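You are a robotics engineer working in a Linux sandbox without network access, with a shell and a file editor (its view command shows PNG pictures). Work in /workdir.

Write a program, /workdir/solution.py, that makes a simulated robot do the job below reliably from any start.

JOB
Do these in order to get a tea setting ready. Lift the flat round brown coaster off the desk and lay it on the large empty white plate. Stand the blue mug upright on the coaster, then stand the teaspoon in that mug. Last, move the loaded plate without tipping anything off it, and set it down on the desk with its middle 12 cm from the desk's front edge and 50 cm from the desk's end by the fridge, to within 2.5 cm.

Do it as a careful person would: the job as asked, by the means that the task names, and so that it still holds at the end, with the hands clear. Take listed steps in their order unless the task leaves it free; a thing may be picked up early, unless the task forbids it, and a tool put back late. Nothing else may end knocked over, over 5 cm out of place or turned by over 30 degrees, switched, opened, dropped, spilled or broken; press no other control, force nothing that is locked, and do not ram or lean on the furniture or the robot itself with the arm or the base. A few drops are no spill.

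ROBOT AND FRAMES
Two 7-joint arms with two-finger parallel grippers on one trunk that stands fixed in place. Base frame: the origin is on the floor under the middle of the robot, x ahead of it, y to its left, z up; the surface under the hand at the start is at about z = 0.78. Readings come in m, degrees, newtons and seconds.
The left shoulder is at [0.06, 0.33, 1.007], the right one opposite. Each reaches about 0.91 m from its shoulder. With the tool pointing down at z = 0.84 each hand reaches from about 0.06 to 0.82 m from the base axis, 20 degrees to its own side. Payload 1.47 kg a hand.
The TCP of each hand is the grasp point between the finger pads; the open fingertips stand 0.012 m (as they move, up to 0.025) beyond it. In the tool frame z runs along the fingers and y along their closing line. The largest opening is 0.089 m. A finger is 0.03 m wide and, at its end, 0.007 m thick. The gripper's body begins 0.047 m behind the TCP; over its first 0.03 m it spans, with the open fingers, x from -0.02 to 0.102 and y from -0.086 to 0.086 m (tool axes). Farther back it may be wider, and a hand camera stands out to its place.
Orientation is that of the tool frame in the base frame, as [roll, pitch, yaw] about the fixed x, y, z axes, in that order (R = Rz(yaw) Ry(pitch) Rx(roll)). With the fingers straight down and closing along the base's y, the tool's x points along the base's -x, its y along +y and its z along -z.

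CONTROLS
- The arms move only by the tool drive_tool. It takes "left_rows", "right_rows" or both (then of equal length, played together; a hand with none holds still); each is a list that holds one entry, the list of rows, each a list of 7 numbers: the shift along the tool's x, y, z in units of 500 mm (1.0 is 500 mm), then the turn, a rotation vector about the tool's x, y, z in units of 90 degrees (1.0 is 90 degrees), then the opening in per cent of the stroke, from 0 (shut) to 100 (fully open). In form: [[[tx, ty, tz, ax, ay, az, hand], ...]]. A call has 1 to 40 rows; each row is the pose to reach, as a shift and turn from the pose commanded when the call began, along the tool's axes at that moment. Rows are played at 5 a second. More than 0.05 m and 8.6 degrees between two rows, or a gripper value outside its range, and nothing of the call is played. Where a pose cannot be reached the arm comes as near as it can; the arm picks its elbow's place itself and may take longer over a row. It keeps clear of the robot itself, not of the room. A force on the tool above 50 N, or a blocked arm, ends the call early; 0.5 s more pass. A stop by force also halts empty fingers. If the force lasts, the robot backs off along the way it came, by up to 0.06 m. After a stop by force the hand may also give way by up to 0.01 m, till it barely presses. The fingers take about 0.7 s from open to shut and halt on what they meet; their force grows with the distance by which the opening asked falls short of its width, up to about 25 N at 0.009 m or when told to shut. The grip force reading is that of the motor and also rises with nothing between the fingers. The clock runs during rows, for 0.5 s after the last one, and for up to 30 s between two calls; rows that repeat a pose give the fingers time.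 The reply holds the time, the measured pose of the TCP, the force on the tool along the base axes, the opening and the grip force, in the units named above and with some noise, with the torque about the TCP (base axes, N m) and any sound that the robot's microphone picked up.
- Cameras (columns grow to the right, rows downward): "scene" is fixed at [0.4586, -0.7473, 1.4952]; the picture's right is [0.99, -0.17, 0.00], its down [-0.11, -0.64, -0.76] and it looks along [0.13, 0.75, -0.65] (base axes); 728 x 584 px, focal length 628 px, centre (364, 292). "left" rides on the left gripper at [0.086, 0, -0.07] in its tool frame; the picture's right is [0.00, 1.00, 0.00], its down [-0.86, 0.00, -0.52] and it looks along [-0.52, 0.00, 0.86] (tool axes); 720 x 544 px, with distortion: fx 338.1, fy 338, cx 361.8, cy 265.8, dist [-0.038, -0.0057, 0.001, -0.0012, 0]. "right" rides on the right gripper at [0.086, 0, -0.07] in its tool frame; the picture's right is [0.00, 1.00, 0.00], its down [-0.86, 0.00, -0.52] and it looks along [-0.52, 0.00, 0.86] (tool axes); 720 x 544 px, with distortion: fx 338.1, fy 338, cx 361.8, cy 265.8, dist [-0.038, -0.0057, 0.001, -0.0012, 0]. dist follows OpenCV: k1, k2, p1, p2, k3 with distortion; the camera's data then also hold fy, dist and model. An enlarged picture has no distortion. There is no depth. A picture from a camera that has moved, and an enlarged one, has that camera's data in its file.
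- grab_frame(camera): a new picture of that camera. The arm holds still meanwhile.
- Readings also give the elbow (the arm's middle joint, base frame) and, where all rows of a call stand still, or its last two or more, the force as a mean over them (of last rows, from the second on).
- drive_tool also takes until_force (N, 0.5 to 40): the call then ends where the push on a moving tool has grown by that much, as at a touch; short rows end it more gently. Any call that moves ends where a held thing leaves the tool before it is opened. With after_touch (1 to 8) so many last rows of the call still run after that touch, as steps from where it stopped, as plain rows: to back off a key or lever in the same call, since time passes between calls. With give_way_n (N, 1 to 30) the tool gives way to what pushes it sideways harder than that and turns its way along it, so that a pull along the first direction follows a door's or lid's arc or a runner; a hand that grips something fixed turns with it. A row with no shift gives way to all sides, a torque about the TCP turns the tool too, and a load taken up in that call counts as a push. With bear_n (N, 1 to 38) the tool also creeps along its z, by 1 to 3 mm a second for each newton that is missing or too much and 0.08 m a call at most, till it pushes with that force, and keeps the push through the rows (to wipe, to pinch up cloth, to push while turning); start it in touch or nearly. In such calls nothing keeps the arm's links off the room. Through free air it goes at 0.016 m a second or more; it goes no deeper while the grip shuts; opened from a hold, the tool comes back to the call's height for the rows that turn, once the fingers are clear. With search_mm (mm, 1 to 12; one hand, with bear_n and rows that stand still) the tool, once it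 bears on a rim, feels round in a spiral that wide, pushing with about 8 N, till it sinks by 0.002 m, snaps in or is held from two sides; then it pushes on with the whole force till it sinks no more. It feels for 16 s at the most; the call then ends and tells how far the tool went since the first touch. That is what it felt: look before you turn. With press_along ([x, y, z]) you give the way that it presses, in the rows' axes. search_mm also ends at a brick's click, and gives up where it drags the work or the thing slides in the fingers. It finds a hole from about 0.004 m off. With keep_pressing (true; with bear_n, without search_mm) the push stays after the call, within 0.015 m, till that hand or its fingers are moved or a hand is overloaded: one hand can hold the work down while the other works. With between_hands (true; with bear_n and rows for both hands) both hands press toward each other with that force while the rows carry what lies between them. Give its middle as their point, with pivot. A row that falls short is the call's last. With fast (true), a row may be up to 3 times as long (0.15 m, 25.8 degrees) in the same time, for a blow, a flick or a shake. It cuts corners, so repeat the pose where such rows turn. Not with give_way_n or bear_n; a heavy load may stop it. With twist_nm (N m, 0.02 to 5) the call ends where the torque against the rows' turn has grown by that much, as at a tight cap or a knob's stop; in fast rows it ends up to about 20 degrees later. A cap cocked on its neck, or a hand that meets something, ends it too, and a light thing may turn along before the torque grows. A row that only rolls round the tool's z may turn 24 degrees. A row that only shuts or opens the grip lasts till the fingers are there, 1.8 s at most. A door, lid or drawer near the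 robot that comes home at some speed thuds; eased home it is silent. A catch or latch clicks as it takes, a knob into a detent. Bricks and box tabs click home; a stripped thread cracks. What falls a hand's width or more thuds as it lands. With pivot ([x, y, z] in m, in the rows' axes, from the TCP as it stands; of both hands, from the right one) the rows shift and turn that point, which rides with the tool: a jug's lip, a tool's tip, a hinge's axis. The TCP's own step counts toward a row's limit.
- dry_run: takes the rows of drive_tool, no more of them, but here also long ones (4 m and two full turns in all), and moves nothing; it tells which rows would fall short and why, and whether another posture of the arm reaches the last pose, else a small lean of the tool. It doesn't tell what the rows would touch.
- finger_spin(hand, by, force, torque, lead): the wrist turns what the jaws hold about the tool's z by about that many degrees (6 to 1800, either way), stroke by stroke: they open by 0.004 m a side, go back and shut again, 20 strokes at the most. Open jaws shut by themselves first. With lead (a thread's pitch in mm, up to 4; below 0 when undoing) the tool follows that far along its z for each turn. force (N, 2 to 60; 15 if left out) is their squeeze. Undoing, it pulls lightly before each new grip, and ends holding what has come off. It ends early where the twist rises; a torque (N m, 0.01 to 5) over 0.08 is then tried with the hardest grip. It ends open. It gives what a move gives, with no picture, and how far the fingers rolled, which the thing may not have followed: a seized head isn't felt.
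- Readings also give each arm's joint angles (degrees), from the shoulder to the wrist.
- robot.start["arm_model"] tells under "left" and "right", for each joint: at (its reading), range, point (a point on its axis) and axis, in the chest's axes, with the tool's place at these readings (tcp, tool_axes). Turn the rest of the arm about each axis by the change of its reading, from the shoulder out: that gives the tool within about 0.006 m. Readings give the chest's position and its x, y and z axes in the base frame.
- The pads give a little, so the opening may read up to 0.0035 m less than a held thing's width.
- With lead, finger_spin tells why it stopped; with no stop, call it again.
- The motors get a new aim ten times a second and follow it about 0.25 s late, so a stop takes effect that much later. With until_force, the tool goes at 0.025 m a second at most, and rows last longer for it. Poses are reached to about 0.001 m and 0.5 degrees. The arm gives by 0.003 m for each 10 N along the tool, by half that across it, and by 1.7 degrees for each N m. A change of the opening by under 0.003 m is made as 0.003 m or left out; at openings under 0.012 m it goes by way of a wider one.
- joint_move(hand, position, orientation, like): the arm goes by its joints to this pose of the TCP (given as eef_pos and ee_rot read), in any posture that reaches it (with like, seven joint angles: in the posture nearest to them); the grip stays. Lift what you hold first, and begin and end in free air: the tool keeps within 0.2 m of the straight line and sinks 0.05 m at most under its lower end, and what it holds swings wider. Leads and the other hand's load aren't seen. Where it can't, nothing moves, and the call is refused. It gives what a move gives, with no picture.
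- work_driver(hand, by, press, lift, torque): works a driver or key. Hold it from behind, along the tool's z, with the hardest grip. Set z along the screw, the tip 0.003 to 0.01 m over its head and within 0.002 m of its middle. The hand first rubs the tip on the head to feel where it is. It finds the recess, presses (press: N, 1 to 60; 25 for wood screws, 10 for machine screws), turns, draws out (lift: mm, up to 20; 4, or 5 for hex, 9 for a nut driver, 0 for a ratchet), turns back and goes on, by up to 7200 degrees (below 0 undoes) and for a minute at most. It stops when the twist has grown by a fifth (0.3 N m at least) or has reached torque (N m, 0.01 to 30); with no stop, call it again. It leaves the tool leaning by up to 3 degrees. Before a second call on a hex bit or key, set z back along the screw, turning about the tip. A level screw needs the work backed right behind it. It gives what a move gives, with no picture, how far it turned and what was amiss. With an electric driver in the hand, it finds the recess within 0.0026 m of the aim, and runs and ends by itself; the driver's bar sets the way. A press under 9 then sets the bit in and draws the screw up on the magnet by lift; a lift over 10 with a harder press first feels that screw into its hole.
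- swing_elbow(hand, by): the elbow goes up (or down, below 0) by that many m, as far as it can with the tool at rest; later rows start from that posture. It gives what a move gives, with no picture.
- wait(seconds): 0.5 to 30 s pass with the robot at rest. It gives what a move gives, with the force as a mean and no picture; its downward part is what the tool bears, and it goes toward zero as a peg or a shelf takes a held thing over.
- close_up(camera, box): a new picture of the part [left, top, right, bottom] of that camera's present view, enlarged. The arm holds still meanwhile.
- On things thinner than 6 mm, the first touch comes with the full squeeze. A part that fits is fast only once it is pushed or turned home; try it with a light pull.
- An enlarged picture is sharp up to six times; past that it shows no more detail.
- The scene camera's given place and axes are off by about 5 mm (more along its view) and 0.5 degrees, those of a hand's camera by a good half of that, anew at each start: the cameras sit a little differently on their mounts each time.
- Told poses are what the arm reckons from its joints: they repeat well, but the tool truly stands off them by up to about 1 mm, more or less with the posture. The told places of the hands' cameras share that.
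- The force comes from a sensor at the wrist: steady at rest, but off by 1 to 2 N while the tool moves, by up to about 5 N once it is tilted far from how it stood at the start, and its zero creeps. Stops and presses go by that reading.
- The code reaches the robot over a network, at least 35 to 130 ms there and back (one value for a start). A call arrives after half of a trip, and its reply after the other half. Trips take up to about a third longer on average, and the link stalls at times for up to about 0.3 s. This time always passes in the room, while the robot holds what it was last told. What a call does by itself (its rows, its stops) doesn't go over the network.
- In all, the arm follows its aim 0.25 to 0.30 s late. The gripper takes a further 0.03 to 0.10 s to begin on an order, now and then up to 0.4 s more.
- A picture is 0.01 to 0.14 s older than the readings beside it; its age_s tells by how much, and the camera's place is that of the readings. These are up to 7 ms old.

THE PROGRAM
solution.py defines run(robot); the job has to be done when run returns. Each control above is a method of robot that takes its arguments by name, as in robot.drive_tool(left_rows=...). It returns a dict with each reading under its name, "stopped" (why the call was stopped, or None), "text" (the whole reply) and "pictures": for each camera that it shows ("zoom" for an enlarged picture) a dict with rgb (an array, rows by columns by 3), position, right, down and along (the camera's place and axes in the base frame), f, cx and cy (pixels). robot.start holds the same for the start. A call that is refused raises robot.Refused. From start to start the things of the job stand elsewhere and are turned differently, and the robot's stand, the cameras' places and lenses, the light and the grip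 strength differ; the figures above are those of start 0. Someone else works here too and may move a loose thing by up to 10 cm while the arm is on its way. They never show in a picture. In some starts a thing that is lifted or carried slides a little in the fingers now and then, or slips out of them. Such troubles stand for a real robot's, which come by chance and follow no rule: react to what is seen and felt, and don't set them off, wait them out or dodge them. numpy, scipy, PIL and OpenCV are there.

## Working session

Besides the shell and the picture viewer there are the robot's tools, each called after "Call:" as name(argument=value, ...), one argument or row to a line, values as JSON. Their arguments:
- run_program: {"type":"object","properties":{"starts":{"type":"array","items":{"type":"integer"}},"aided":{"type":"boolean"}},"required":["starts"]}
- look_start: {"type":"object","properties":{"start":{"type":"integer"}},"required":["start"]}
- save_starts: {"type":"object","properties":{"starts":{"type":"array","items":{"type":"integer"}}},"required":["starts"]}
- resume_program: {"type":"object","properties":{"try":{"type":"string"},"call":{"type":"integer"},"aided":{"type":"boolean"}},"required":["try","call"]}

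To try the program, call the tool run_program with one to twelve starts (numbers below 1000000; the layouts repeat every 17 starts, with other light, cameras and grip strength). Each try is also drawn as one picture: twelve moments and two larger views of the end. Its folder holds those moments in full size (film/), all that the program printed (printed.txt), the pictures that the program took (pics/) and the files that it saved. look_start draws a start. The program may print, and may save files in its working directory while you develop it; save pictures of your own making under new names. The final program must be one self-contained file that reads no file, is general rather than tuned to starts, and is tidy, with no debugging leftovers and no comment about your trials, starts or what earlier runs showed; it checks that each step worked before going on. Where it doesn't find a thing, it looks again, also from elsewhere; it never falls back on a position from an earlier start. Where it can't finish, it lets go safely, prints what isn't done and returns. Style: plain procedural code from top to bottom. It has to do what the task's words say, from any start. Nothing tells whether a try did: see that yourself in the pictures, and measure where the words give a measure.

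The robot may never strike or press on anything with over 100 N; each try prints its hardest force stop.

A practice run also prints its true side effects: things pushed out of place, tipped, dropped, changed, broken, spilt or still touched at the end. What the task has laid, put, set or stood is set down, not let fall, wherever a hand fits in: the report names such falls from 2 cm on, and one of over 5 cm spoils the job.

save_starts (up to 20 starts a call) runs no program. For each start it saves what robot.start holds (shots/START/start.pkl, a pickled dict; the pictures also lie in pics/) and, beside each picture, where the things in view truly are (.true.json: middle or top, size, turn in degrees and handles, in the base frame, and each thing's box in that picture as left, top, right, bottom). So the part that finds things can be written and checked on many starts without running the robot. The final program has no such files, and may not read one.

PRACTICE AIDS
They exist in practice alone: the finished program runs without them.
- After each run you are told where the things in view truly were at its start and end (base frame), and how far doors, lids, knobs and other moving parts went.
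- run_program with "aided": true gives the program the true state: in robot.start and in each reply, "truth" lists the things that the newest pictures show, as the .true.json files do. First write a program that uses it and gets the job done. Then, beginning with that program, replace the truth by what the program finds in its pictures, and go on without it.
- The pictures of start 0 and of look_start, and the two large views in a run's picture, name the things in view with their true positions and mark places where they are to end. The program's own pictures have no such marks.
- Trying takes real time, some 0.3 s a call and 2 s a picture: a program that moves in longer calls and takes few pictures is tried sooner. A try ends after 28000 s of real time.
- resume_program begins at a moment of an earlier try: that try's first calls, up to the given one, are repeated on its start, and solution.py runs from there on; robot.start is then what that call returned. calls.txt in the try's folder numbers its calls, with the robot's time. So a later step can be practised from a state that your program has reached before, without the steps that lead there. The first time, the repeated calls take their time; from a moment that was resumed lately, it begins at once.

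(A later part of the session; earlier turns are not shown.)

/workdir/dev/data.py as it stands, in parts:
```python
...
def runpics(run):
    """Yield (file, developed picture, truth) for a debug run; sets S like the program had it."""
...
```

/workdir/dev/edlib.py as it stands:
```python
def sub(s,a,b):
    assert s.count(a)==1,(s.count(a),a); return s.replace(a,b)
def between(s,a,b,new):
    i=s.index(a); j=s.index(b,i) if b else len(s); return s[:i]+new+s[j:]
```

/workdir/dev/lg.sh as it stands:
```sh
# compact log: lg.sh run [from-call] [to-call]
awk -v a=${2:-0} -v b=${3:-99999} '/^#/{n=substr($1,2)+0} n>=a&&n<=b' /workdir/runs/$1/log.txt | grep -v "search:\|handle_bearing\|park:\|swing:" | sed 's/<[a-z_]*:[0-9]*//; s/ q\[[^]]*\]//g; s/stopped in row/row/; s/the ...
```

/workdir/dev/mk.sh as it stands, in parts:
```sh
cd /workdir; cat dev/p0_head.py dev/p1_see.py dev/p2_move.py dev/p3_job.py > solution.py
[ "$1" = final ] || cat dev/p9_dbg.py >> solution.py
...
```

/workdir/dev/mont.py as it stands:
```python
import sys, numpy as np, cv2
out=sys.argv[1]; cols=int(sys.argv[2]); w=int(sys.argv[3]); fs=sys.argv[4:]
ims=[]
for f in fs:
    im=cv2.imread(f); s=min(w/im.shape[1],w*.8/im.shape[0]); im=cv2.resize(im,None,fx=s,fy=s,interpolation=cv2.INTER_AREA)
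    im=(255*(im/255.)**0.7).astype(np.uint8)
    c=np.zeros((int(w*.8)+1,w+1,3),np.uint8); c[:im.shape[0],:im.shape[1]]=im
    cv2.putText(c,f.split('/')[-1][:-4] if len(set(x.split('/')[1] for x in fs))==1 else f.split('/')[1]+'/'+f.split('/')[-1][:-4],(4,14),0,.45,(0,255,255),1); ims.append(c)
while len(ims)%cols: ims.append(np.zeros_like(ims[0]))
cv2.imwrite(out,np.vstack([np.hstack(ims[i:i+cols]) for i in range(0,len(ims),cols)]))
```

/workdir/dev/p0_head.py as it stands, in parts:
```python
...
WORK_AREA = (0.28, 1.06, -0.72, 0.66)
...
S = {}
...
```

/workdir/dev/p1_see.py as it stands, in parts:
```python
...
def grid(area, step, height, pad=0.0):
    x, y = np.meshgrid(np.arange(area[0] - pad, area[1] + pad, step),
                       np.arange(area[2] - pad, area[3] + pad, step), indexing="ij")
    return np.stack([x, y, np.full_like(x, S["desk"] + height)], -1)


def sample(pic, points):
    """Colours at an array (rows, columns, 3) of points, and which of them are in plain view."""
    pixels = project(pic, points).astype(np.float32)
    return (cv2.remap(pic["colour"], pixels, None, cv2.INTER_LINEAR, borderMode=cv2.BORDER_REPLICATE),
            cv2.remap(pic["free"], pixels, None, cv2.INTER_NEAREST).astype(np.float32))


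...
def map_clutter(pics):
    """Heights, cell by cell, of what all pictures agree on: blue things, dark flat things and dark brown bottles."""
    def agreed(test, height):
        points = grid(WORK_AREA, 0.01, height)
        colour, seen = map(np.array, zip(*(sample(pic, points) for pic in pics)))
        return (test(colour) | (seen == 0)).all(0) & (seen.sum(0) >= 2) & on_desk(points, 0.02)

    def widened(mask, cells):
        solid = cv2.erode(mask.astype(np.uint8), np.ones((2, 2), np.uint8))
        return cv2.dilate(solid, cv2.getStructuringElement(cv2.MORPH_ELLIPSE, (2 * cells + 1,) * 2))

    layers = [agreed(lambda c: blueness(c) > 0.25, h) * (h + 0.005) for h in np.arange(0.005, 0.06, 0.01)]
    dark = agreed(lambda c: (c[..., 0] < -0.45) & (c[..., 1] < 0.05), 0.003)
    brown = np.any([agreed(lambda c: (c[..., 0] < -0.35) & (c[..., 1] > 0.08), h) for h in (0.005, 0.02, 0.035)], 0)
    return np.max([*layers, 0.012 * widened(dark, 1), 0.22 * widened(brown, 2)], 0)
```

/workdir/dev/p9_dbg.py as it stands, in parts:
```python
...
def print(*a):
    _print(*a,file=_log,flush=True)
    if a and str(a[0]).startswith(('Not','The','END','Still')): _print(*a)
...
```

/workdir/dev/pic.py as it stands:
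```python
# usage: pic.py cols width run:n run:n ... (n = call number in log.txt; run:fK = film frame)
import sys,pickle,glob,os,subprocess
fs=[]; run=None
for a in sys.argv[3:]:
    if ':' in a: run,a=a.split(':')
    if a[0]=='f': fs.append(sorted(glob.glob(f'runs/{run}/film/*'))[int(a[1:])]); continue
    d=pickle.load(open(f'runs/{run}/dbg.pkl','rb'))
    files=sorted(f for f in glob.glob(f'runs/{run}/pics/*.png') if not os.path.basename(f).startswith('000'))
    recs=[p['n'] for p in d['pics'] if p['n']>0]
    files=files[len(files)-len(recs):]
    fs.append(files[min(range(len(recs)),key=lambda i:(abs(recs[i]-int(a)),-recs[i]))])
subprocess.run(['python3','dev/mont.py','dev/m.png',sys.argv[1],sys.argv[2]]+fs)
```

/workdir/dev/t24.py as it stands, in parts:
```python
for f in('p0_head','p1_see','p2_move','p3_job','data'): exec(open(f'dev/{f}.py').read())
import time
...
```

View /workdir/dev/m.png

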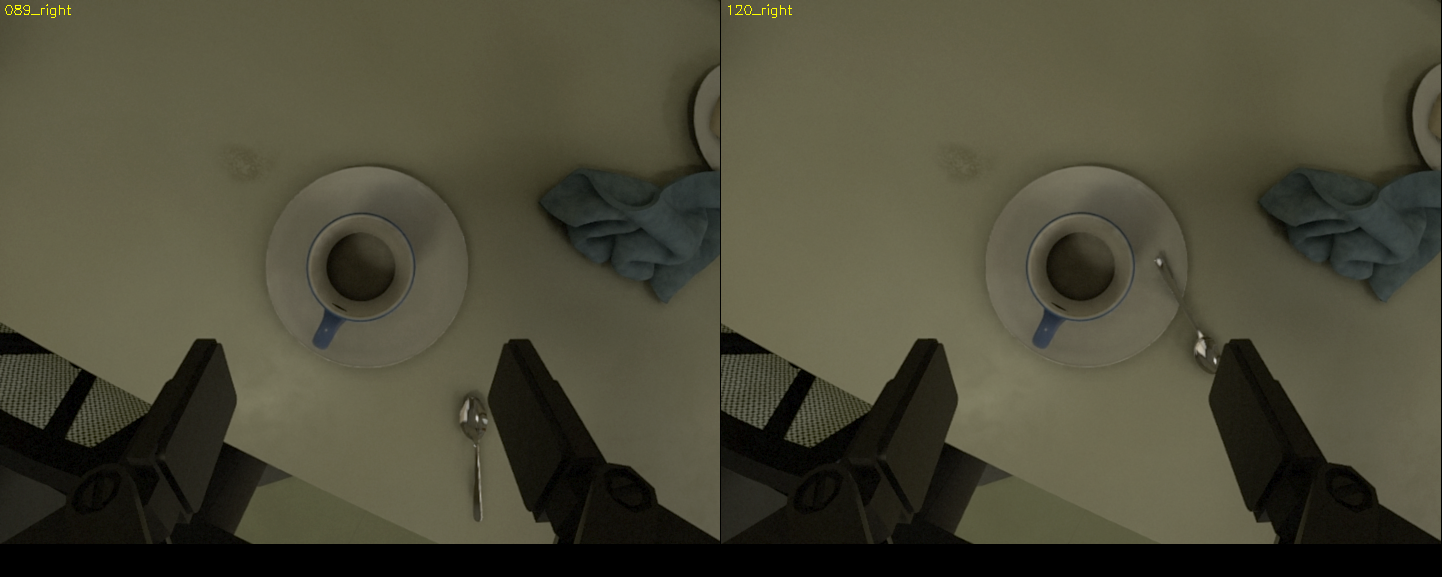

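```bash
cd /workdir; W=210 sh dev/lg.sh 024_start245 0 70 | grep -v "look_down\|rise"; python3 dev/pic.py 3 480 024_start245:12 024_start245:21 024_start245:30
```

```text
   goal [0.5160 0.1770] yaw -0.0 err [6 7]
   choose choose_coaster_hold {'place': [0.679, 0.169, 0.78], 'height': 0.0, 'yaw': -30, 'splay': 0.0, 'pitch': 0}
   choose choose_coaster_hold {'place': [0.729, 0.169, 0.78], 'height': 0.0, 'yaw': -10, 'splay': 0.0, 'pitch': 0}
   choose choose_coaster_hold {'place': [0.722, 0.194, 0.78], 'height': 0.0, 'yaw': -10, 'splay': 0.0, 'pitch': 0}
   choose choose_coaster_hold {'place': [0.704, 0.213, 0.78], 'height': 0.0, 'yaw': -10, 'splay': 0.0, 'pitch': 0}
   choose choose_coaster_hold {'place': [0.679, 0.219, 0.78], 'height': 0.0, 'yaw': -30, 'splay': 0.0, 'pitch': 0}
   choose choose_coaster_hold {'place': [0.654, 0.213, 0.78], 'height': 0.0, 'yaw': -25, 'splay': 0.0, 'pitch': 0}
   choose choose_coaster_hold {'place': [0.635, 0.194, 0.78], 'height': 0.0, 'yaw': 0, 'splay': 0.0, 'pitch': 0}
   choose choose_coaster_hold {'place': [0.629, 0.169, 0.78], 'height': 0.0, 'yaw': 0, 'splay': 0.0, 'pitch': 0}
   choose choose_coaster_hold {'place': [0.635, 0.144, 0.78], 'height': 0.0, 'yaw': 0, 'splay': 0.0, 'pitch': 0}
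   choose choose_coaster_hold {'place': [0.654, 0.126, 0.78], 'height': 0.0, 'yaw': 20, 'splay': 0.0, 'pitch': 0}
   choose choose_coaster_hold {'place': [0.679, 0.119, 0.78], 'height': 0.0, 'yaw': -30, 'splay': 0.0, 'pitch': 0}
   choose choose_coaster_hold {'place': [0.704, 0.126, 0.78], 'height': 0.0, 'yaw': -25, 'splay': 0.0, 'pitch': 0}
   choose choose_coaster_hold {'place': [0.722, 0.144, 0.78], 'height': 0.0, 'yaw': -10, 'splay': 0.0, 'pitch': 0}
   choose choose_coaster_hold {'place': [0.779, 0.169, 0.78], 'height': 0.0, 'yaw': 0, 'splay': 0.0, 'pitch': 0}
   choose choose_coaster_hold {'place': [0.765, 0.219, 0.78], 'height': 0.0, 'yaw': -5, 'splay': 0.0, 'pitch': 0}
   choose choose_coaster_hold {'place': [0.729, 0.256, 0.78], 'height': 0.0, 'yaw': -15, 'splay': 0.0, 'pitch': 0}
   choose choose_coaster_hold {'place': [0.679, 0.269, 0.78], 'height': 0.0, 'yaw': -30, 'splay': 0.0, 'pitch': 0}
   choose choose_coaster_hold {'place': [0.629, 0.256, 0.78], 'height': 0.0, 'yaw': -45, 'splay': 0.0, 'pitch': 0}
   choose choose_coaster_hold {'place': [0.592, 0.219, 0.78], 'height': 0.0, 'yaw': -15, 'splay': 0.0, 'pitch': 0}
   choose choose_coaster_hold {'place': [0.579, 0.169, 0.78], 'height': 0.0, 'yaw': 0, 'splay': 0.0, 'pitch': 0}
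   choose choose_coaster_hold {'place': [0.592, 0.119, 0.78], 'height': 0.0, 'yaw': 15, 'splay': 0.0, 'pitch': 0}
   choose choose_coaster_hold {'place': [0.629, 0.083, 0.78], 'height': 0.0, 'yaw': 30, 'splay': 0.0, 'pitch': 0}
   choose choose_coaster_hold {'place': [0.679, 0.069, 0.78], 'height': 0.0, 'yaw': -30, 'splay': 0.0, 'pitch': 0}
   choose choose_coaster_hold {'place': [0.729, 0.083, 0.78], 'height': 0.0, 'yaw': -15, 'splay': 0.0, 'pitch': 0}
   choose choose_coaster_hold {'place': [0.765, 0.119, 0.78], 'height': 0.0, 'yaw': -5, 'splay': 0.0, 'pitch': 0}
   choose choose_better_place [0.72860262 0.16922843 0.783     ]
#11 t19 travel:573 l p[0.6672 0.1666 0.9308] F[0.3 -0.1 -0.3] o0.0000 
   see coaster slide:840 l #12 NONE
   choose choose_coaster_hold {'place': [0.679, 0.168, 0.78], 'height': 0.0, 'yaw': -25, 'splay': 0.0, 'pitch': 0}
   choose choose_coaster_hold {'place': [0.729, 0.168, 0.78], 'height': 0.0, 'yaw': -10, 'splay': 0.0, 'pitch': 0}
   choose choose_coaster_hold {'place': [0.722, 0.193, 0.78], 'height': 0.0, 'yaw': -10, 'splay': 0.0, 'pitch': 0}
   choose choose_coaster_hold {'place': [0.704, 0.212, 0.78], 'height': 0.0, 'yaw': -20, 'splay': 0.0, 'pitch': 0}
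   choose choose_coaster_hold {'place': [0.679, 0.218, 0.78], 'height': 0.0, 'yaw': -30, 'splay': 0.0, 'pitch': 0}
   choose choose_coaster_hold {'place': [0.654, 0.212, 0.78], 'height': 0.0, 'yaw': -30, 'splay': 0.0, 'pitch': 0}
   choose choose_coaster_hold {'place': [0.635, 0.193, 0.78], 'height': 0.0, 'yaw': -20, 'splay': 0.0, 'pitch': 0}
   choose choose_coaster_hold {'place': [0.629, 0.168, 0.78], 'height': 0.0, 'yaw': 0, 'splay': 0.0, 'pitch': 0}
   choose choose_coaster_hold {'place': [0.635, 0.143, 0.78], 'height': 0.0, 'yaw': 20, 'splay': 0.0, 'pitch': 0}
   choose choose_coaster_hold {'place': [0.654, 0.125, 0.78], 'height': 0.0, 'yaw': 20, 'splay': 0.0, 'pitch': 0}
   choose choose_coaster_hold {'place': [0.679, 0.118, 0.78], 'height': 0.0, 'yaw': 15, 'splay': 0.0, 'pitch': 0}
   choose choose_coaster_hold {'place': [0.704, 0.125, 0.78], 'height': 0.0, 'yaw': -25, 'splay': 0.0, 'pitch': 0}
   choose choose_coaster_hold {'place': [0.722, 0.143, 0.78], 'height': 0.0, 'yaw': -15, 'splay': 0.0, 'pitch': 0}
   choose choose_coaster_hold {'place': [0.779, 0.168, 0.78], 'height': 0.0, 'yaw': 0, 'splay': 0.0, 'pitch': 0}
   choose choose_coaster_hold {'place': [0.765, 0.218, 0.78], 'height': 0.0, 'yaw': -5, 'splay': 0.0, 'pitch': 0}
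   choose choose_coaster_hold {'place': [0.729, 0.255, 0.78], 'height': 0.0, 'yaw': -15, 'splay': 0.0, 'pitch': 0}
   choose choose_coaster_hold {'place': [0.679, 0.268, 0.78], 'height': 0.0, 'yaw': -30, 'splay': 0.0, 'pitch': 0}
   choose choose_coaster_hold {'place': [0.629, 0.255, 0.78], 'height': 0.0, 'yaw': -50, 'splay': 0.0, 'pitch': 0}
   choose choose_coaster_hold {'place': [0.592, 0.218, 0.78], 'height': 0.0, 'yaw': -25, 'splay': 0.0, 'pitch': 0}
   choose choose_coaster_hold {'place': [0.579, 0.168, 0.78], 'height': 0.0, 'yaw': 0, 'splay': 0.0, 'pitch': 0}
   choose choose_coaster_hold {'place': [0.592, 0.118, 0.78], 'height': 0.0, 'yaw': 20, 'splay': 0.0, 'pitch': 0}
   choose choose_coaster_hold {'place': [0.629, 0.082, 0.78], 'height': 0.0, 'yaw': 30, 'splay': 0.0, 'pitch': 0}
   choose choose_coaster_hold {'place': [0.679, 0.068, 0.78], 'height': 0.0, 'yaw': -30, 'splay': 0.0, 'pitch': 0}
   choose choose_coaster_hold {'place': [0.729, 0.082, 0.78], 'height': 0.0, 'yaw': -15, 'splay': 0.0, 'pitch': 0}
   choose choose_coaster_hold {'place': [0.765, 0.118, 0.78], 'height': 0.0, 'yaw': -5, 'splay': 0.0, 'pitch': 0}
   choose choose_better_place [0.59192109 0.2184755  0.783     ]
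#20 t32 travel:573 l p[0.6675 0.1716 0.9309] F[0.3 0.4 -0.4] o0.0000 
   see coaster slide:840 l #21 NONE
   choose choose_coaster_hold {'place': [0.679, 0.169, 0.78], 'height': 0.0, 'yaw': -5, 'splay': 0.0, 'pitch': 0}
   choose choose_coaster_hold {'place': [0.729, 0.169, 0.78], 'height': 0.0, 'yaw': -10, 'splay': 0.0, 'pitch': 0}
   choose choose_coaster_hold {'place': [0.722, 0.194, 0.78], 'height': 0.0, 'yaw': -10, 'splay': 0.0, 'pitch': 0}
   choose choose_coaster_hold {'place': [0.704, 0.212, 0.78], 'height': 0.0, 'yaw': -10, 'splay': 0.0, 'pitch': 0}
   choose choose_coaster_hold {'place': [0.679, 0.219, 0.78], 'height': 0.0, 'yaw': -30, 'splay': 0.0, 'pitch': 0}
   choose choose_coaster_hold {'place': [0.654, 0.212, 0.78], 'height': 0.0, 'yaw': -30, 'splay': 0.0, 'pitch': 0}
   choose choose_coaster_hold {'place': [0.635, 0.194, 0.78], 'height': 0.0, 'yaw': 0, 'splay': 0.0, 'pitch': 0}
   choose choose_coaster_hold {'place': [0.629, 0.169, 0.78], 'height': 0.0, 'yaw': 0, 'splay': 0.0, 'pitch': 0}
   choose choose_coaster_hold {'place': [0.635, 0.144, 0.78], 'height': 0.0, 'yaw': 5, 'splay': 0.0, 'pitch': 0}
   choose choose_coaster_hold {'place': [0.654, 0.126, 0.78], 'height': 0.0, 'yaw': 20, 'splay': 0.0, 'pitch': 0}
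   choose choose_coaster_hold {'place': [0.679, 0.119, 0.78], 'height': 0.0, 'yaw': -30, 'splay': 0.0, 'pitch': 0}
   choose choose_coaster_hold {'place': [0.704, 0.126, 0.78], 'height': 0.0, 'yaw': -20, 'splay': 0.0, 'pitch': 0}
   choose choose_coaster_hold {'place': [0.722, 0.144, 0.78], 'height': 0.0, 'yaw': -15, 'splay': 0.0, 'pitch': 0}
   choose choose_coaster_hold {'place': [0.779, 0.169, 0.78], 'height': 0.0, 'yaw': 0, 'splay': 0.0, 'pitch': 0}
   choose choose_coaster_hold {'place': [0.765, 0.219, 0.78], 'height': 0.0, 'yaw': -5, 'splay': 0.0, 'pitch': 0}
   choose choose_coaster_hold {'place': [0.729, 0.256, 0.78], 'height': 0.0, 'yaw': -15, 'splay': 0.0, 'pitch': 0}
   choose choose_coaster_hold {'place': [0.679, 0.269, 0.78], 'height': 0.0, 'yaw': -30, 'splay': 0.0, 'pitch': 0}
   choose choose_coaster_hold {'place': [0.629, 0.256, 0.78], 'height': 0.0, 'yaw': -45, 'splay': 0.0, 'pitch': 0}
   choose choose_coaster_hold {'place': [0.592, 0.219, 0.78], 'height': 0.0, 'yaw': -15, 'splay': 0.0, 'pitch': 0}
   choose choose_coaster_hold {'place': [0.579, 0.169, 0.78], 'height': 0.0, 'yaw': 0, 'splay': 0.0, 'pitch': 0}
   choose choose_coaster_hold {'place': [0.592, 0.119, 0.78], 'height': 0.0, 'yaw': 15, 'splay': 0.0, 'pitch': 0}
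   choose choose_coaster_hold {'place': [0.629, 0.082, 0.78], 'height': 0.0, 'yaw': 30, 'splay': 0.0, 'pitch': 0}
   choose choose_coaster_hold {'place': [0.679, 0.069, 0.78], 'height': 0.0, 'yaw': -5, 'splay': 0.0, 'pitch': 0}
   choose choose_coaster_hold {'place': [0.729, 0.082, 0.78], 'height': 0.0, 'yaw': -15, 'splay': 0.0, 'pitch': 0}
   choose choose_coaster_hold {'place': [0.765, 0.119, 0.78], 'height': 0.0, 'yaw': -5, 'splay': 0.0, 'pitch': 0}
   choose choose_better_place [0.7285422  0.16896946 0.783     ]
#29 t47 travel:573 l p[0.6867 0.1708 0.9328] F[-0.1 0.5 -0.4] o0.0000 
   see coaster slide:840 l #30 [0.679 0.171] 1.00 err [6 4]
#31 t53 slide:841 l p[0.6868 0.1740 0.8372] F[0.1 0.6 0.1] o0.0000 
#32 t56 feel_down:530 l p[0.6870 0.1737 0.8132] F[0.0 0.2 0.3] o0.0000 STOP row 11 (left hand): touch
      T coaster [0.714, 0.166, 0.783] 167.0 tilt 0 [0.78, 0.786]
#33 t60 slide:842 l p[0.7427 0.1732 0.8133] F[-2.2 0.4 6.0] o0.0000 
   choose choose_coaster_hold {'place': [0.719, 0.168, 0.78], 'height': 0.0, 'yaw': -10, 'splay': 0.0, 'pitch': 0}
   choose choose_coaster_hold {'place': [0.797, -0.016, 0.78], 'height': 0.015, 'yaw': 0, 'splay': 0.0, 'pitch': 16}
      TXT left hand out of reach, approached as far as the arm can: row 12 (row 12: the arm is stretched; short by 0.011 m and 1.0 degrees)
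      TXT right hand out of reach, approached as far as the arm can: row 18 (row 18: the arm is stretched; short by 0.013 m and 1.0 degrees)
#44 t78 travel:573 l p[0.7303 0.2342 0.9329] F[0.5 0.0 0.0] o0.0247 r p[0.7076 0.1020 0.9341] F[0.2 -0.1 0.1] o0.0247 
   see coaster locate:763 lr #46 [0.715 0.168] 1.00 err [1 2]
#47 t83 settle_pair:776 l p[0.7269 0.2346 0.8535] F[-0.2 0.5 0.1] o0.0247 r p[0.7036 0.1015 0.8542] F[-0.4 -0.1 0.3] o0.0247 
   see coaster locate:763 lr #49 [0.715 0.168] 0.95 err [1 2]
#50 t86 settle_pair:776 l p[0.7275 0.2348 0.8238] F[0.0 0.1 0.2] o0.0245 r p[0.7038 0.1019 0.8249] F[0.2 0.0 0.2] o0.0247 
#51 t88 feel_down:530 l p[0.7275 0.2341 0.8101] F[0.7 0.1 0.9] o0.0245 STOP row 7 (left hand): touch
#52 t90 feel_down:530 r p[0.7037 0.1020 0.8105] F[0.2 -0.2 1.0] o0.0247 STOP row 7 (right hand): touch
   see coaster locate:763 lr #54 [0.714 0.166] 0.80 err [0 0]
      T coaster [0.714, 0.169, 0.783] 168.0 tilt 0 [0.78, 0.786]
#55 t93 squeeze_coaster:850 l p[0.7242 0.2173 0.8106] F[0.7 3.4 0.3] o0.0252 r p[0.7074 0.1200 0.8105] F[-0.8 -2.6 1.2] o0.0252 
#56 t94 squeeze_coaster:850 l p[0.7238 0.2175 0.8108] F[1.1 5.9 0.1] o0.0257 r p[0.7090 0.1207 0.8105] F[-1.4 -5.5 1.7] o0.0257 
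      T coaster [0.715, 0.169, 0.817] 168.0 tilt 1 [0.813, 0.821]
#57 t96 carry_coaster:865 l p[0.7242 0.2172 0.8452] F[0.9 5.4 0.2] o0.0257 r p[0.7088 0.1207 0.8441] F[-1.0 -5.1 0.1] o0.0257 
   choose choose_coaster_hold {'place': [0.797, -0.016, 0.78], 'height': 0.015, 'yaw': 0, 'splay': 0.0, 'pitch': 16}
      T coaster [0.795, -0.017, 0.823] 177.0 tilt 15 [0.807, 0.84]
#58 t100 carry_coaster:874 l p[0.7895 0.0322 0.8497] F[0.2 5.1 -0.1] o0.0257 r p[0.7890 -0.0651 0.8512] F[-0.1 -4.8 0.3] o0.0257 
   see plate carry_coaster:876 lr #60 [0.795 -0.015] 0.82 err [-0 2]
      T coaster [0.796, -0.016, 0.793] 177.0 tilt 4 [0.785, 0.8]
#61 t104 lower_coaster:859 l p[0.7903 0.0329 0.8196] F[-0.4 1.6 0.5] o0.0247 r p[0.7895 -0.0654 0.8195] F[0.0 -1.1 0.3] o0.0252 STOP row 13 (left hand): touch
   see plate carry_coaster:879 lr #63 [0.797 -0.016] 0.79 err [2 1]
      T coaster [0.796, -0.016, 0.789] 177.0 tilt 0 [0.786, 0.792]
#64 t106 lay_coaster:903 l p[0.7905 0.0450 0.8222] F[-0.2 0.4 -0.2] o0.0247 r p[0.7895 -0.0765 0.8231] F[0.0 0.0 0.1] o0.0247 
   see coaster stand_mug:1047 lrs #71 [0.798 -0.016] 1.00 err [2 0]
   choose choose_mug_hold ('left', -10.952912996418307, 60, -1, 0.0)
   choose choose_mug_hold ('left', -10.952912996418307, 60, -1, 0.0)
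```

View /workdir/dev/m.png

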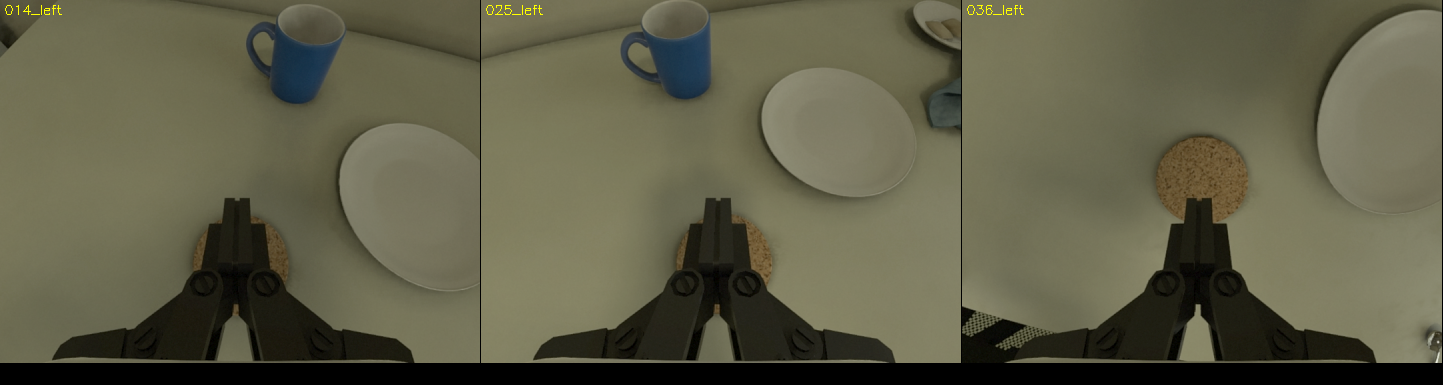

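```bash
cd /workdir; cat > dev/t26.py <<'E'
for f in('p0_head','p1_see','p2_move','p3_job','data'): exec(open(f'dev/{f}.py').read())
import sys
out=[]
for run_ in sys.argv[1:]:
    L=list(runpics(run_)); 
    i=next(k for k in range(len(L)) if L[k][0].endswith('scene'))
    pics=[L[k][2]() for k in (i-2,i-1,i)]
    c=map_clutter(pics); T=L[i][3]
    pts=grid(WORK_AREA,0.01,0); d=np.linalg.norm((pts-T['coaster']['centre'])[...,:2],axis=-1)
    col=[np.round(np.median(sample(p,grid((T['coaster']['centre'][0]-.02,T['coaster']['centre'][0]+.02,T['coaster']['centre'][1]-.02,T['coaster']['centre'][1]+.02),0.004,0.006))[0],axis=(0,1)),2) for p in pics]
    print(run_,'near coaster',(c[d<0.12]>0).sum(),c[d<0.12].max(),*col)
    im=cv2.applyColorMap((np.sqrt(c/0.22)*255).astype(np.uint8),cv2.COLORMAP_JET)[::-1,::-1]
    im=cv2.resize(im,None,fx=2.2,fy=2.2,interpolation=cv2.INTER_NEAREST); cv2.putText(im,run_,(2,12),0,0.4,(255,255,255)); out.append(im)
while len(out)%4: out.append(out[0]*0)
cv2.imwrite('dev/m.png',np.vstack([np.hstack(out[k:k+4]) for k in range(0,len(out),4)]))
E
python3 dev/t26.py $(cd runs; ls -d 024_* 023_*)
```

```text
023_start106 near coaster 0 0.0 [-0.19  0.26 -0.29] [-0.23  0.26 -0.28] [-0.17  0.27 -0.31]
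023_start123 near coaster 0 0.0 [-0.24  0.26 -0.31] [-0.16  0.26 -0.3 ] [-0.22  0.26 -0.29]
023_start207 near coaster 0 0.0 [-0.08  0.26 -0.28] [-0.17  0.26 -0.28] [-0.21  0.27 -0.32]
023_start208 near coaster 0 0.0 [-0.22  0.27 -0.31] [-0.3   0.26 -0.31] [-0.23  0.26 -0.3 ]
023_start211 near coaster 0 0.0 [-0.23  0.27 -0.35] [-0.49  0.28 -0.38] [-0.28  0.26 -0.33]
023_start213 near coaster 0 0.0 [-0.19  0.27 -0.33] [-0.39  0.27 -0.34] [-0.27  0.27 -0.34]
023_start214 near coaster 0 0.0 [-0.22  0.27 -0.32] [-0.13  0.27 -0.29] [-0.17  0.26 -0.29]
023_start215 near coaster 0 0.0 [-0.14  0.26 -0.3 ] [-0.29  0.27 -0.32] [-0.12  0.26 -0.3 ]
023_start216 near coaster 0 0.0 [-0.22  0.27 -0.31] [-0.25  0.26 -0.3 ] [-0.21  0.26 -0.3 ]
023_start217 near coaster 0 0.0 [-1.69  0.04 -0.16] [-1.25  0.23 -0.24] [-0.15  0.26 -0.3 ]
023_start218 near coaster 0 0.0 [-0.22  0.27 -0.31] [-0.16  0.27 -0.31] [-0.25  0.26 -0.31]
023_start219 near coaster 0 0.0 [-0.17  0.26 -0.28] [-0.15  0.26 -0.28] [-0.19  0.27 -0.31]
024_start207 near coaster 0 0.0 [-0.09  0.26 -0.29] [-0.17  0.26 -0.28] [-0.21  0.27 -0.32]
024_start221 near coaster 0 0.0 [-0.24  0.27 -0.31] [-0.21  0.26 -0.3 ] [-0.23  0.26 -0.32]
024_start222 near coaster 11 0.012 [-0.38  0.28 -0.38] [-0.29  0.26 -0.34] [-0.31  0.26 -0.3 ]
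024_start223 near coaster 0 0.0 [-0.47  0.26 -0.3 ] [-0.26  0.26 -0.3 ] [-0.26  0.26 -0.3 ]
024_start224 near coaster 0 0.0 [-0.17  0.27 -0.31] [-0.29  0.26 -0.3 ] [-0.2   0.27 -0.31]
024_start226 near coaster 0 0.0 [-0.25  0.26 -0.31] [-0.28  0.27 -0.32] [-0.23  0.26 -0.32]
024_start227 near coaster 0 0.0 [-0.16  0.27 -0.32] [-0.33  0.27 -0.33] [-0.25  0.27 -0.33]
024_start229 near coaster 0 0.0 [-0.12  0.26 -0.27] [-0.16  0.26 -0.27] [-0.2   0.26 -0.29]
024_start237 near coaster 35 0.012 [-0.13  0.27 -0.31] [-0.07  0.26 -0.28] [-0.21  0.27 -0.31]
024_start241 near coaster 0 0.0 [-0.27  0.27 -0.31] [-0.36  0.26 -0.28] [-0.2   0.26 -0.31]
024_start245 near coaster 30 0.22 [-0.39  0.27 -0.34] [-0.58  0.28 -0.36] [-0.35  0.27 -0.36]
024_start246 near coaster 0 0.0 [-0.23  0.27 -0.3 ] [-0.34  0.26 -0.31] [-0.19  0.26 -0.3 ]
```

View /workdir/dev/m.png

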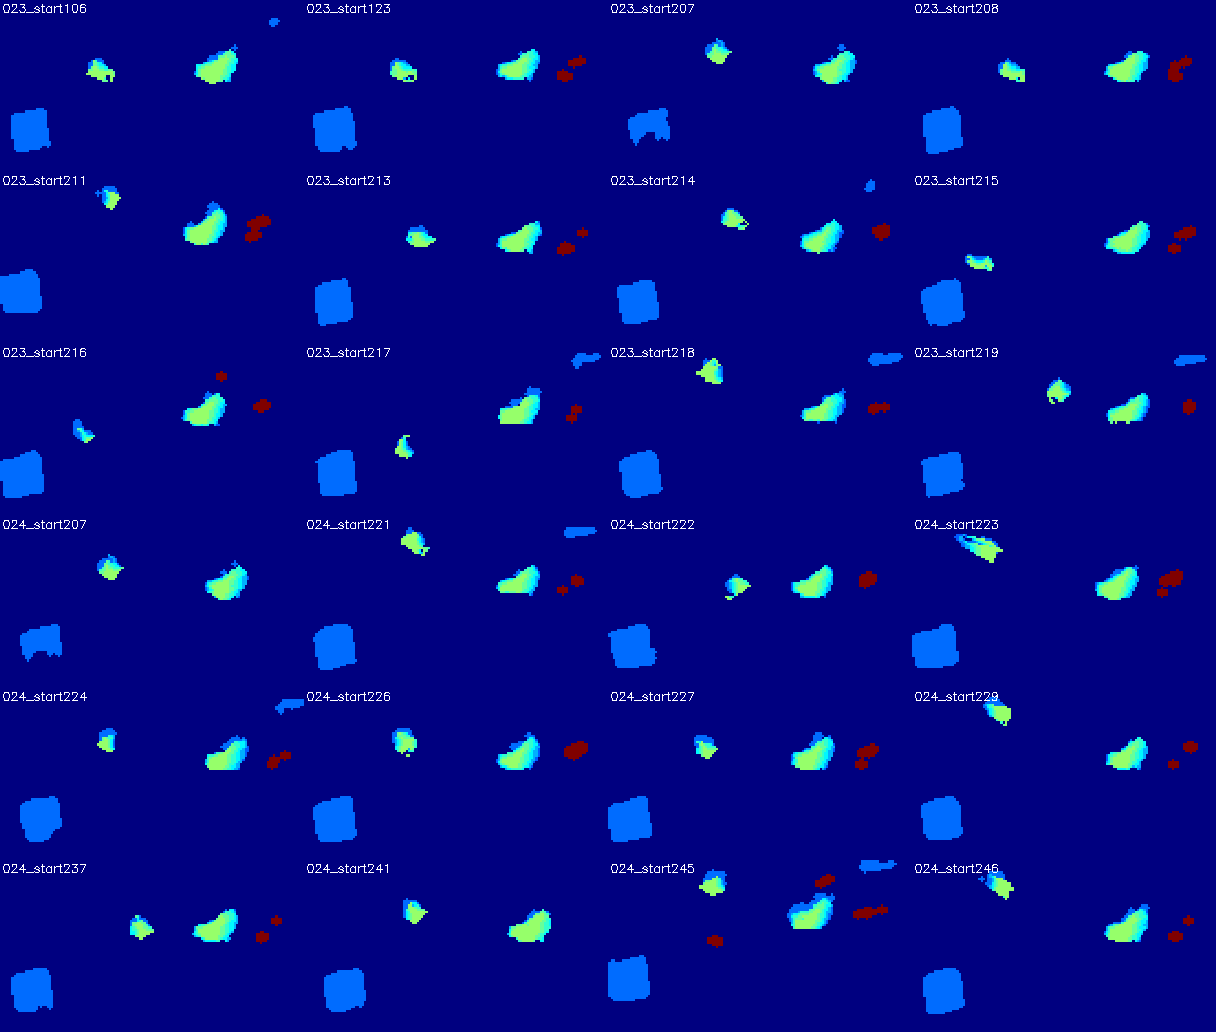

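```bash
cd /workdir; cat > dev/t27.py <<'E'
for f in('p0_head','p1_see','p2_move','p3_job','data'): exec(open(f'dev/{f}.py').read())
import sys
for run_ in sys.argv[1:]:
    L=list(runpics(run_)); 
    i=next(k for k in range(len(L)) if L[k][0].endswith('scene'))
    pics=[L[k][2]() for k in (i-2,i-1,i)]
    b=S['corner']+np.array([0.39,0.25,0]); 
    T=L[-1][3]; b=np.array(T['lid']['centre']) if 'lid' in T else np.array(T['plum drink bottle']['centre'])
    row=[]
    for h in (0.005,0.02,0.035,0.06,0.1):
        c=[sample(p,grid((b[0]-.015,b[0]+.015,b[1]-.015,b[1]+.015),0.004,h)) for p in pics]
        row.append('h%.3f '%h+' '.join('[%.2f %.2f %.2f]'%tuple(np.median(x,axis=(0,1))) if s.mean()>.5 else '-' for x,s in c))
    print(run_,b[:2]); print('   '+'\n   '.join(row))
E
python3 dev/t27.py 024_start207 023_start106 024_start226 024_start245; python3 dev/pic.py 3 480 024_start207:4 024_start207:5 024_start207:6
```

```text
024_start207 [ 0.73 -0.6 ]
   h0.005 [-1.20 0.28 -0.14] [-0.90 0.06 0.02] [-0.63 0.06 -0.01]
   h0.020 [-1.15 0.37 -0.15] [-0.95 0.06 0.01] [-0.69 0.06 -0.01]
   h0.035 - [-1.05 0.07 0.01] [-0.75 0.07 -0.02]
   h0.060 - [-1.20 0.07 -0.04] [-0.92 0.09 -0.04]
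   h0.100 - [-1.38 0.20 -0.07] [-1.32 0.22 -0.09]
023_start106 [ 0.73 -0.55]
   h0.005 [-1.05 0.33 -0.05] [-0.63 0.04 0.03] [0.08 0.05 0.02]
   h0.020 [-1.15 0.26 -0.06] [-0.46 0.04 0.02] [0.14 0.04 0.02]
   h0.035 [-1.15 0.29 -0.08] [-0.50 0.04 0.02] [0.06 0.05 0.01]
   h0.060 - [-1.08 0.05 -0.01] [-0.76 0.07 -0.00]
   h0.100 - [-1.28 0.16 -0.05] [-1.05 0.13 -0.06]
024_start226 [ 0.73 -0.55]
   h0.005 [-1.25 0.27 -0.15] [-0.00 0.06 0.02] -
   h0.020 [-1.22 0.31 -0.14] [-0.05 0.06 0.01] -
   h0.035 [-1.23 0.32 -0.15] [-0.50 0.07 -0.03] -
   h0.060 - [-1.17 0.09 -0.08] -
   h0.100 - [-1.39 0.35 -0.11] -
024_start245 [ 0.78 -0.5 ]
   h0.005 [-1.45 0.39 -0.19] [-0.11 0.04 0.01] [-1.57 0.75 -0.23]
   h0.020 [-1.55 0.35 -0.20] [-0.08 0.04 0.01] [-2.03 0.85 -0.29]
   h0.035 [-1.58 0.44 -0.19] [-0.07 0.04 0.01] [-1.96 0.80 -0.28]
   h0.060 [-1.75 0.56 -0.18] [-1.36 0.09 -0.05] [-1.97 0.57 -0.24]
   h0.100 - - [-1.49 0.36 -0.24]
```

```bash
cd /workdir; python3 - <<'E'
import sys; sys.path.insert(0,'dev')
from edlib import *
p='dev/p1_see.py'; s=open(p).read()
s=sub(s,'''    brown = np.any([agreed(lambda c: (c[..., 0] < -0.35) & (c[..., 1] > 0.08), h) for h in (0.005, 0.02, 0.035)], 0)
    return np.max([*layers, 0.012 * widened(dark, 1), 0.22 * widened(brown, 2)], 0)''',
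'''    plum = np.any([agreed(lambda c: (c[..., 0] < -0.35) & (c[..., 1] > 0.045 - c[..., 2].clip(None, 0)), h)
                   for h in (0.005, 0.02, 0.035, 0.06)], 0)
    return np.max([*layers, 0.012 * widened(dark, 1), 0.22 * widened(plum, 2)], 0)''')
s=sub(s,"blue things, dark flat things and dark brown bottles.","blue things, dark flat things and dark red bottles.")
open(p,'w').write(s)
E
cat > dev/t28.py <<'E'
for f in('p0_head','p1_see','p2_move','p3_job','data'): exec(open(f'dev/{f}.py').read())
import sys
from multiprocessing import Pool
def one(run_):
    L=list(runpics(run_)); res=[]
    for i in [k for k in range(len(L)) if L[k][0].endswith('scene')]:
        pics=[L[k][2]() for k in (i-2,i-1,i)]
        c=map_clutter(pics); pts=grid(WORK_AREA,0.01,0)
        b=S['corner']+np.array([0.39,-0.17+0.0,0]); T=L[-1][3]
        e=np.array(T['desk top fridge end']['top']); b=e+[0.04,-0.76,0]
        d=np.linalg.norm((pts-b)[...,:2],axis=-1)
        far=(c>0.2)&(d>0.14)
        res.append('%d'%((c>0.2)&(d<0.06)).sum()+('!%s'%np.round(pts[far].mean(0)[:2]-e[:2],2) if far.any() else ''))
    return run_+' '+' '.join(res)
for r in Pool(8).map(one,sys.argv[1:]): print(r)
E
nproc; python3 dev/t28.py $(cd runs; ls -d 024_* 023_* 022_*)
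```

```text
2
022_start100 32 36 34 44 54 39
022_start101 42 35 23 33 32
022_start102 17 34 17 0 51 17 0
022_start103 27 14 18 22 25
022_start104 17 20 42 26 45 70
022_start105 73 64 62 65 69 68
022_start106 11 0 0 22 11 0 17
022_start107 72 61 39 47 67
022_start108 43 51 54 65 71
022_start109 52 64 68 66 60
022_start110 52 28 43 66 42
022_start111 72 63 54 73 59
023_start106 11 0 11 23 16
023_start123 46 29 55 31 58 48
023_start207 46 56 52 50 43 40
023_start208 63 56 68 47 44 55 76
023_start211 34 32 35 57 43
023_start213 41 50 46 52 65 41
023_start214 13 25 34 10 14
023_start215 22 26 22 22 22
023_start216 18 18 14 10 10
023_start217 0 36 26 26 41 60
023_start218 49 49 71 46 27
023_start219 52 32 46 18 41 43
024_start207 52 53 57 47 50
024_start221 60 60 57 57 61 40
024_start222 23 52 51 36 41 39 50
024_start223 51 36 37 49 67 43
024_start224 46 63 37 62 67
024_start226 24 17 34 20 0 0 0
024_start227 61 47 39 66 57
024_start229 40 35 42 46 38 48
024_start237 63 46 53 46 46 46
024_start241 17 34 22 22 17
024_start245 0 44 17 0 36 43 20 0 22
024_start246 63 38 51 62 41
```

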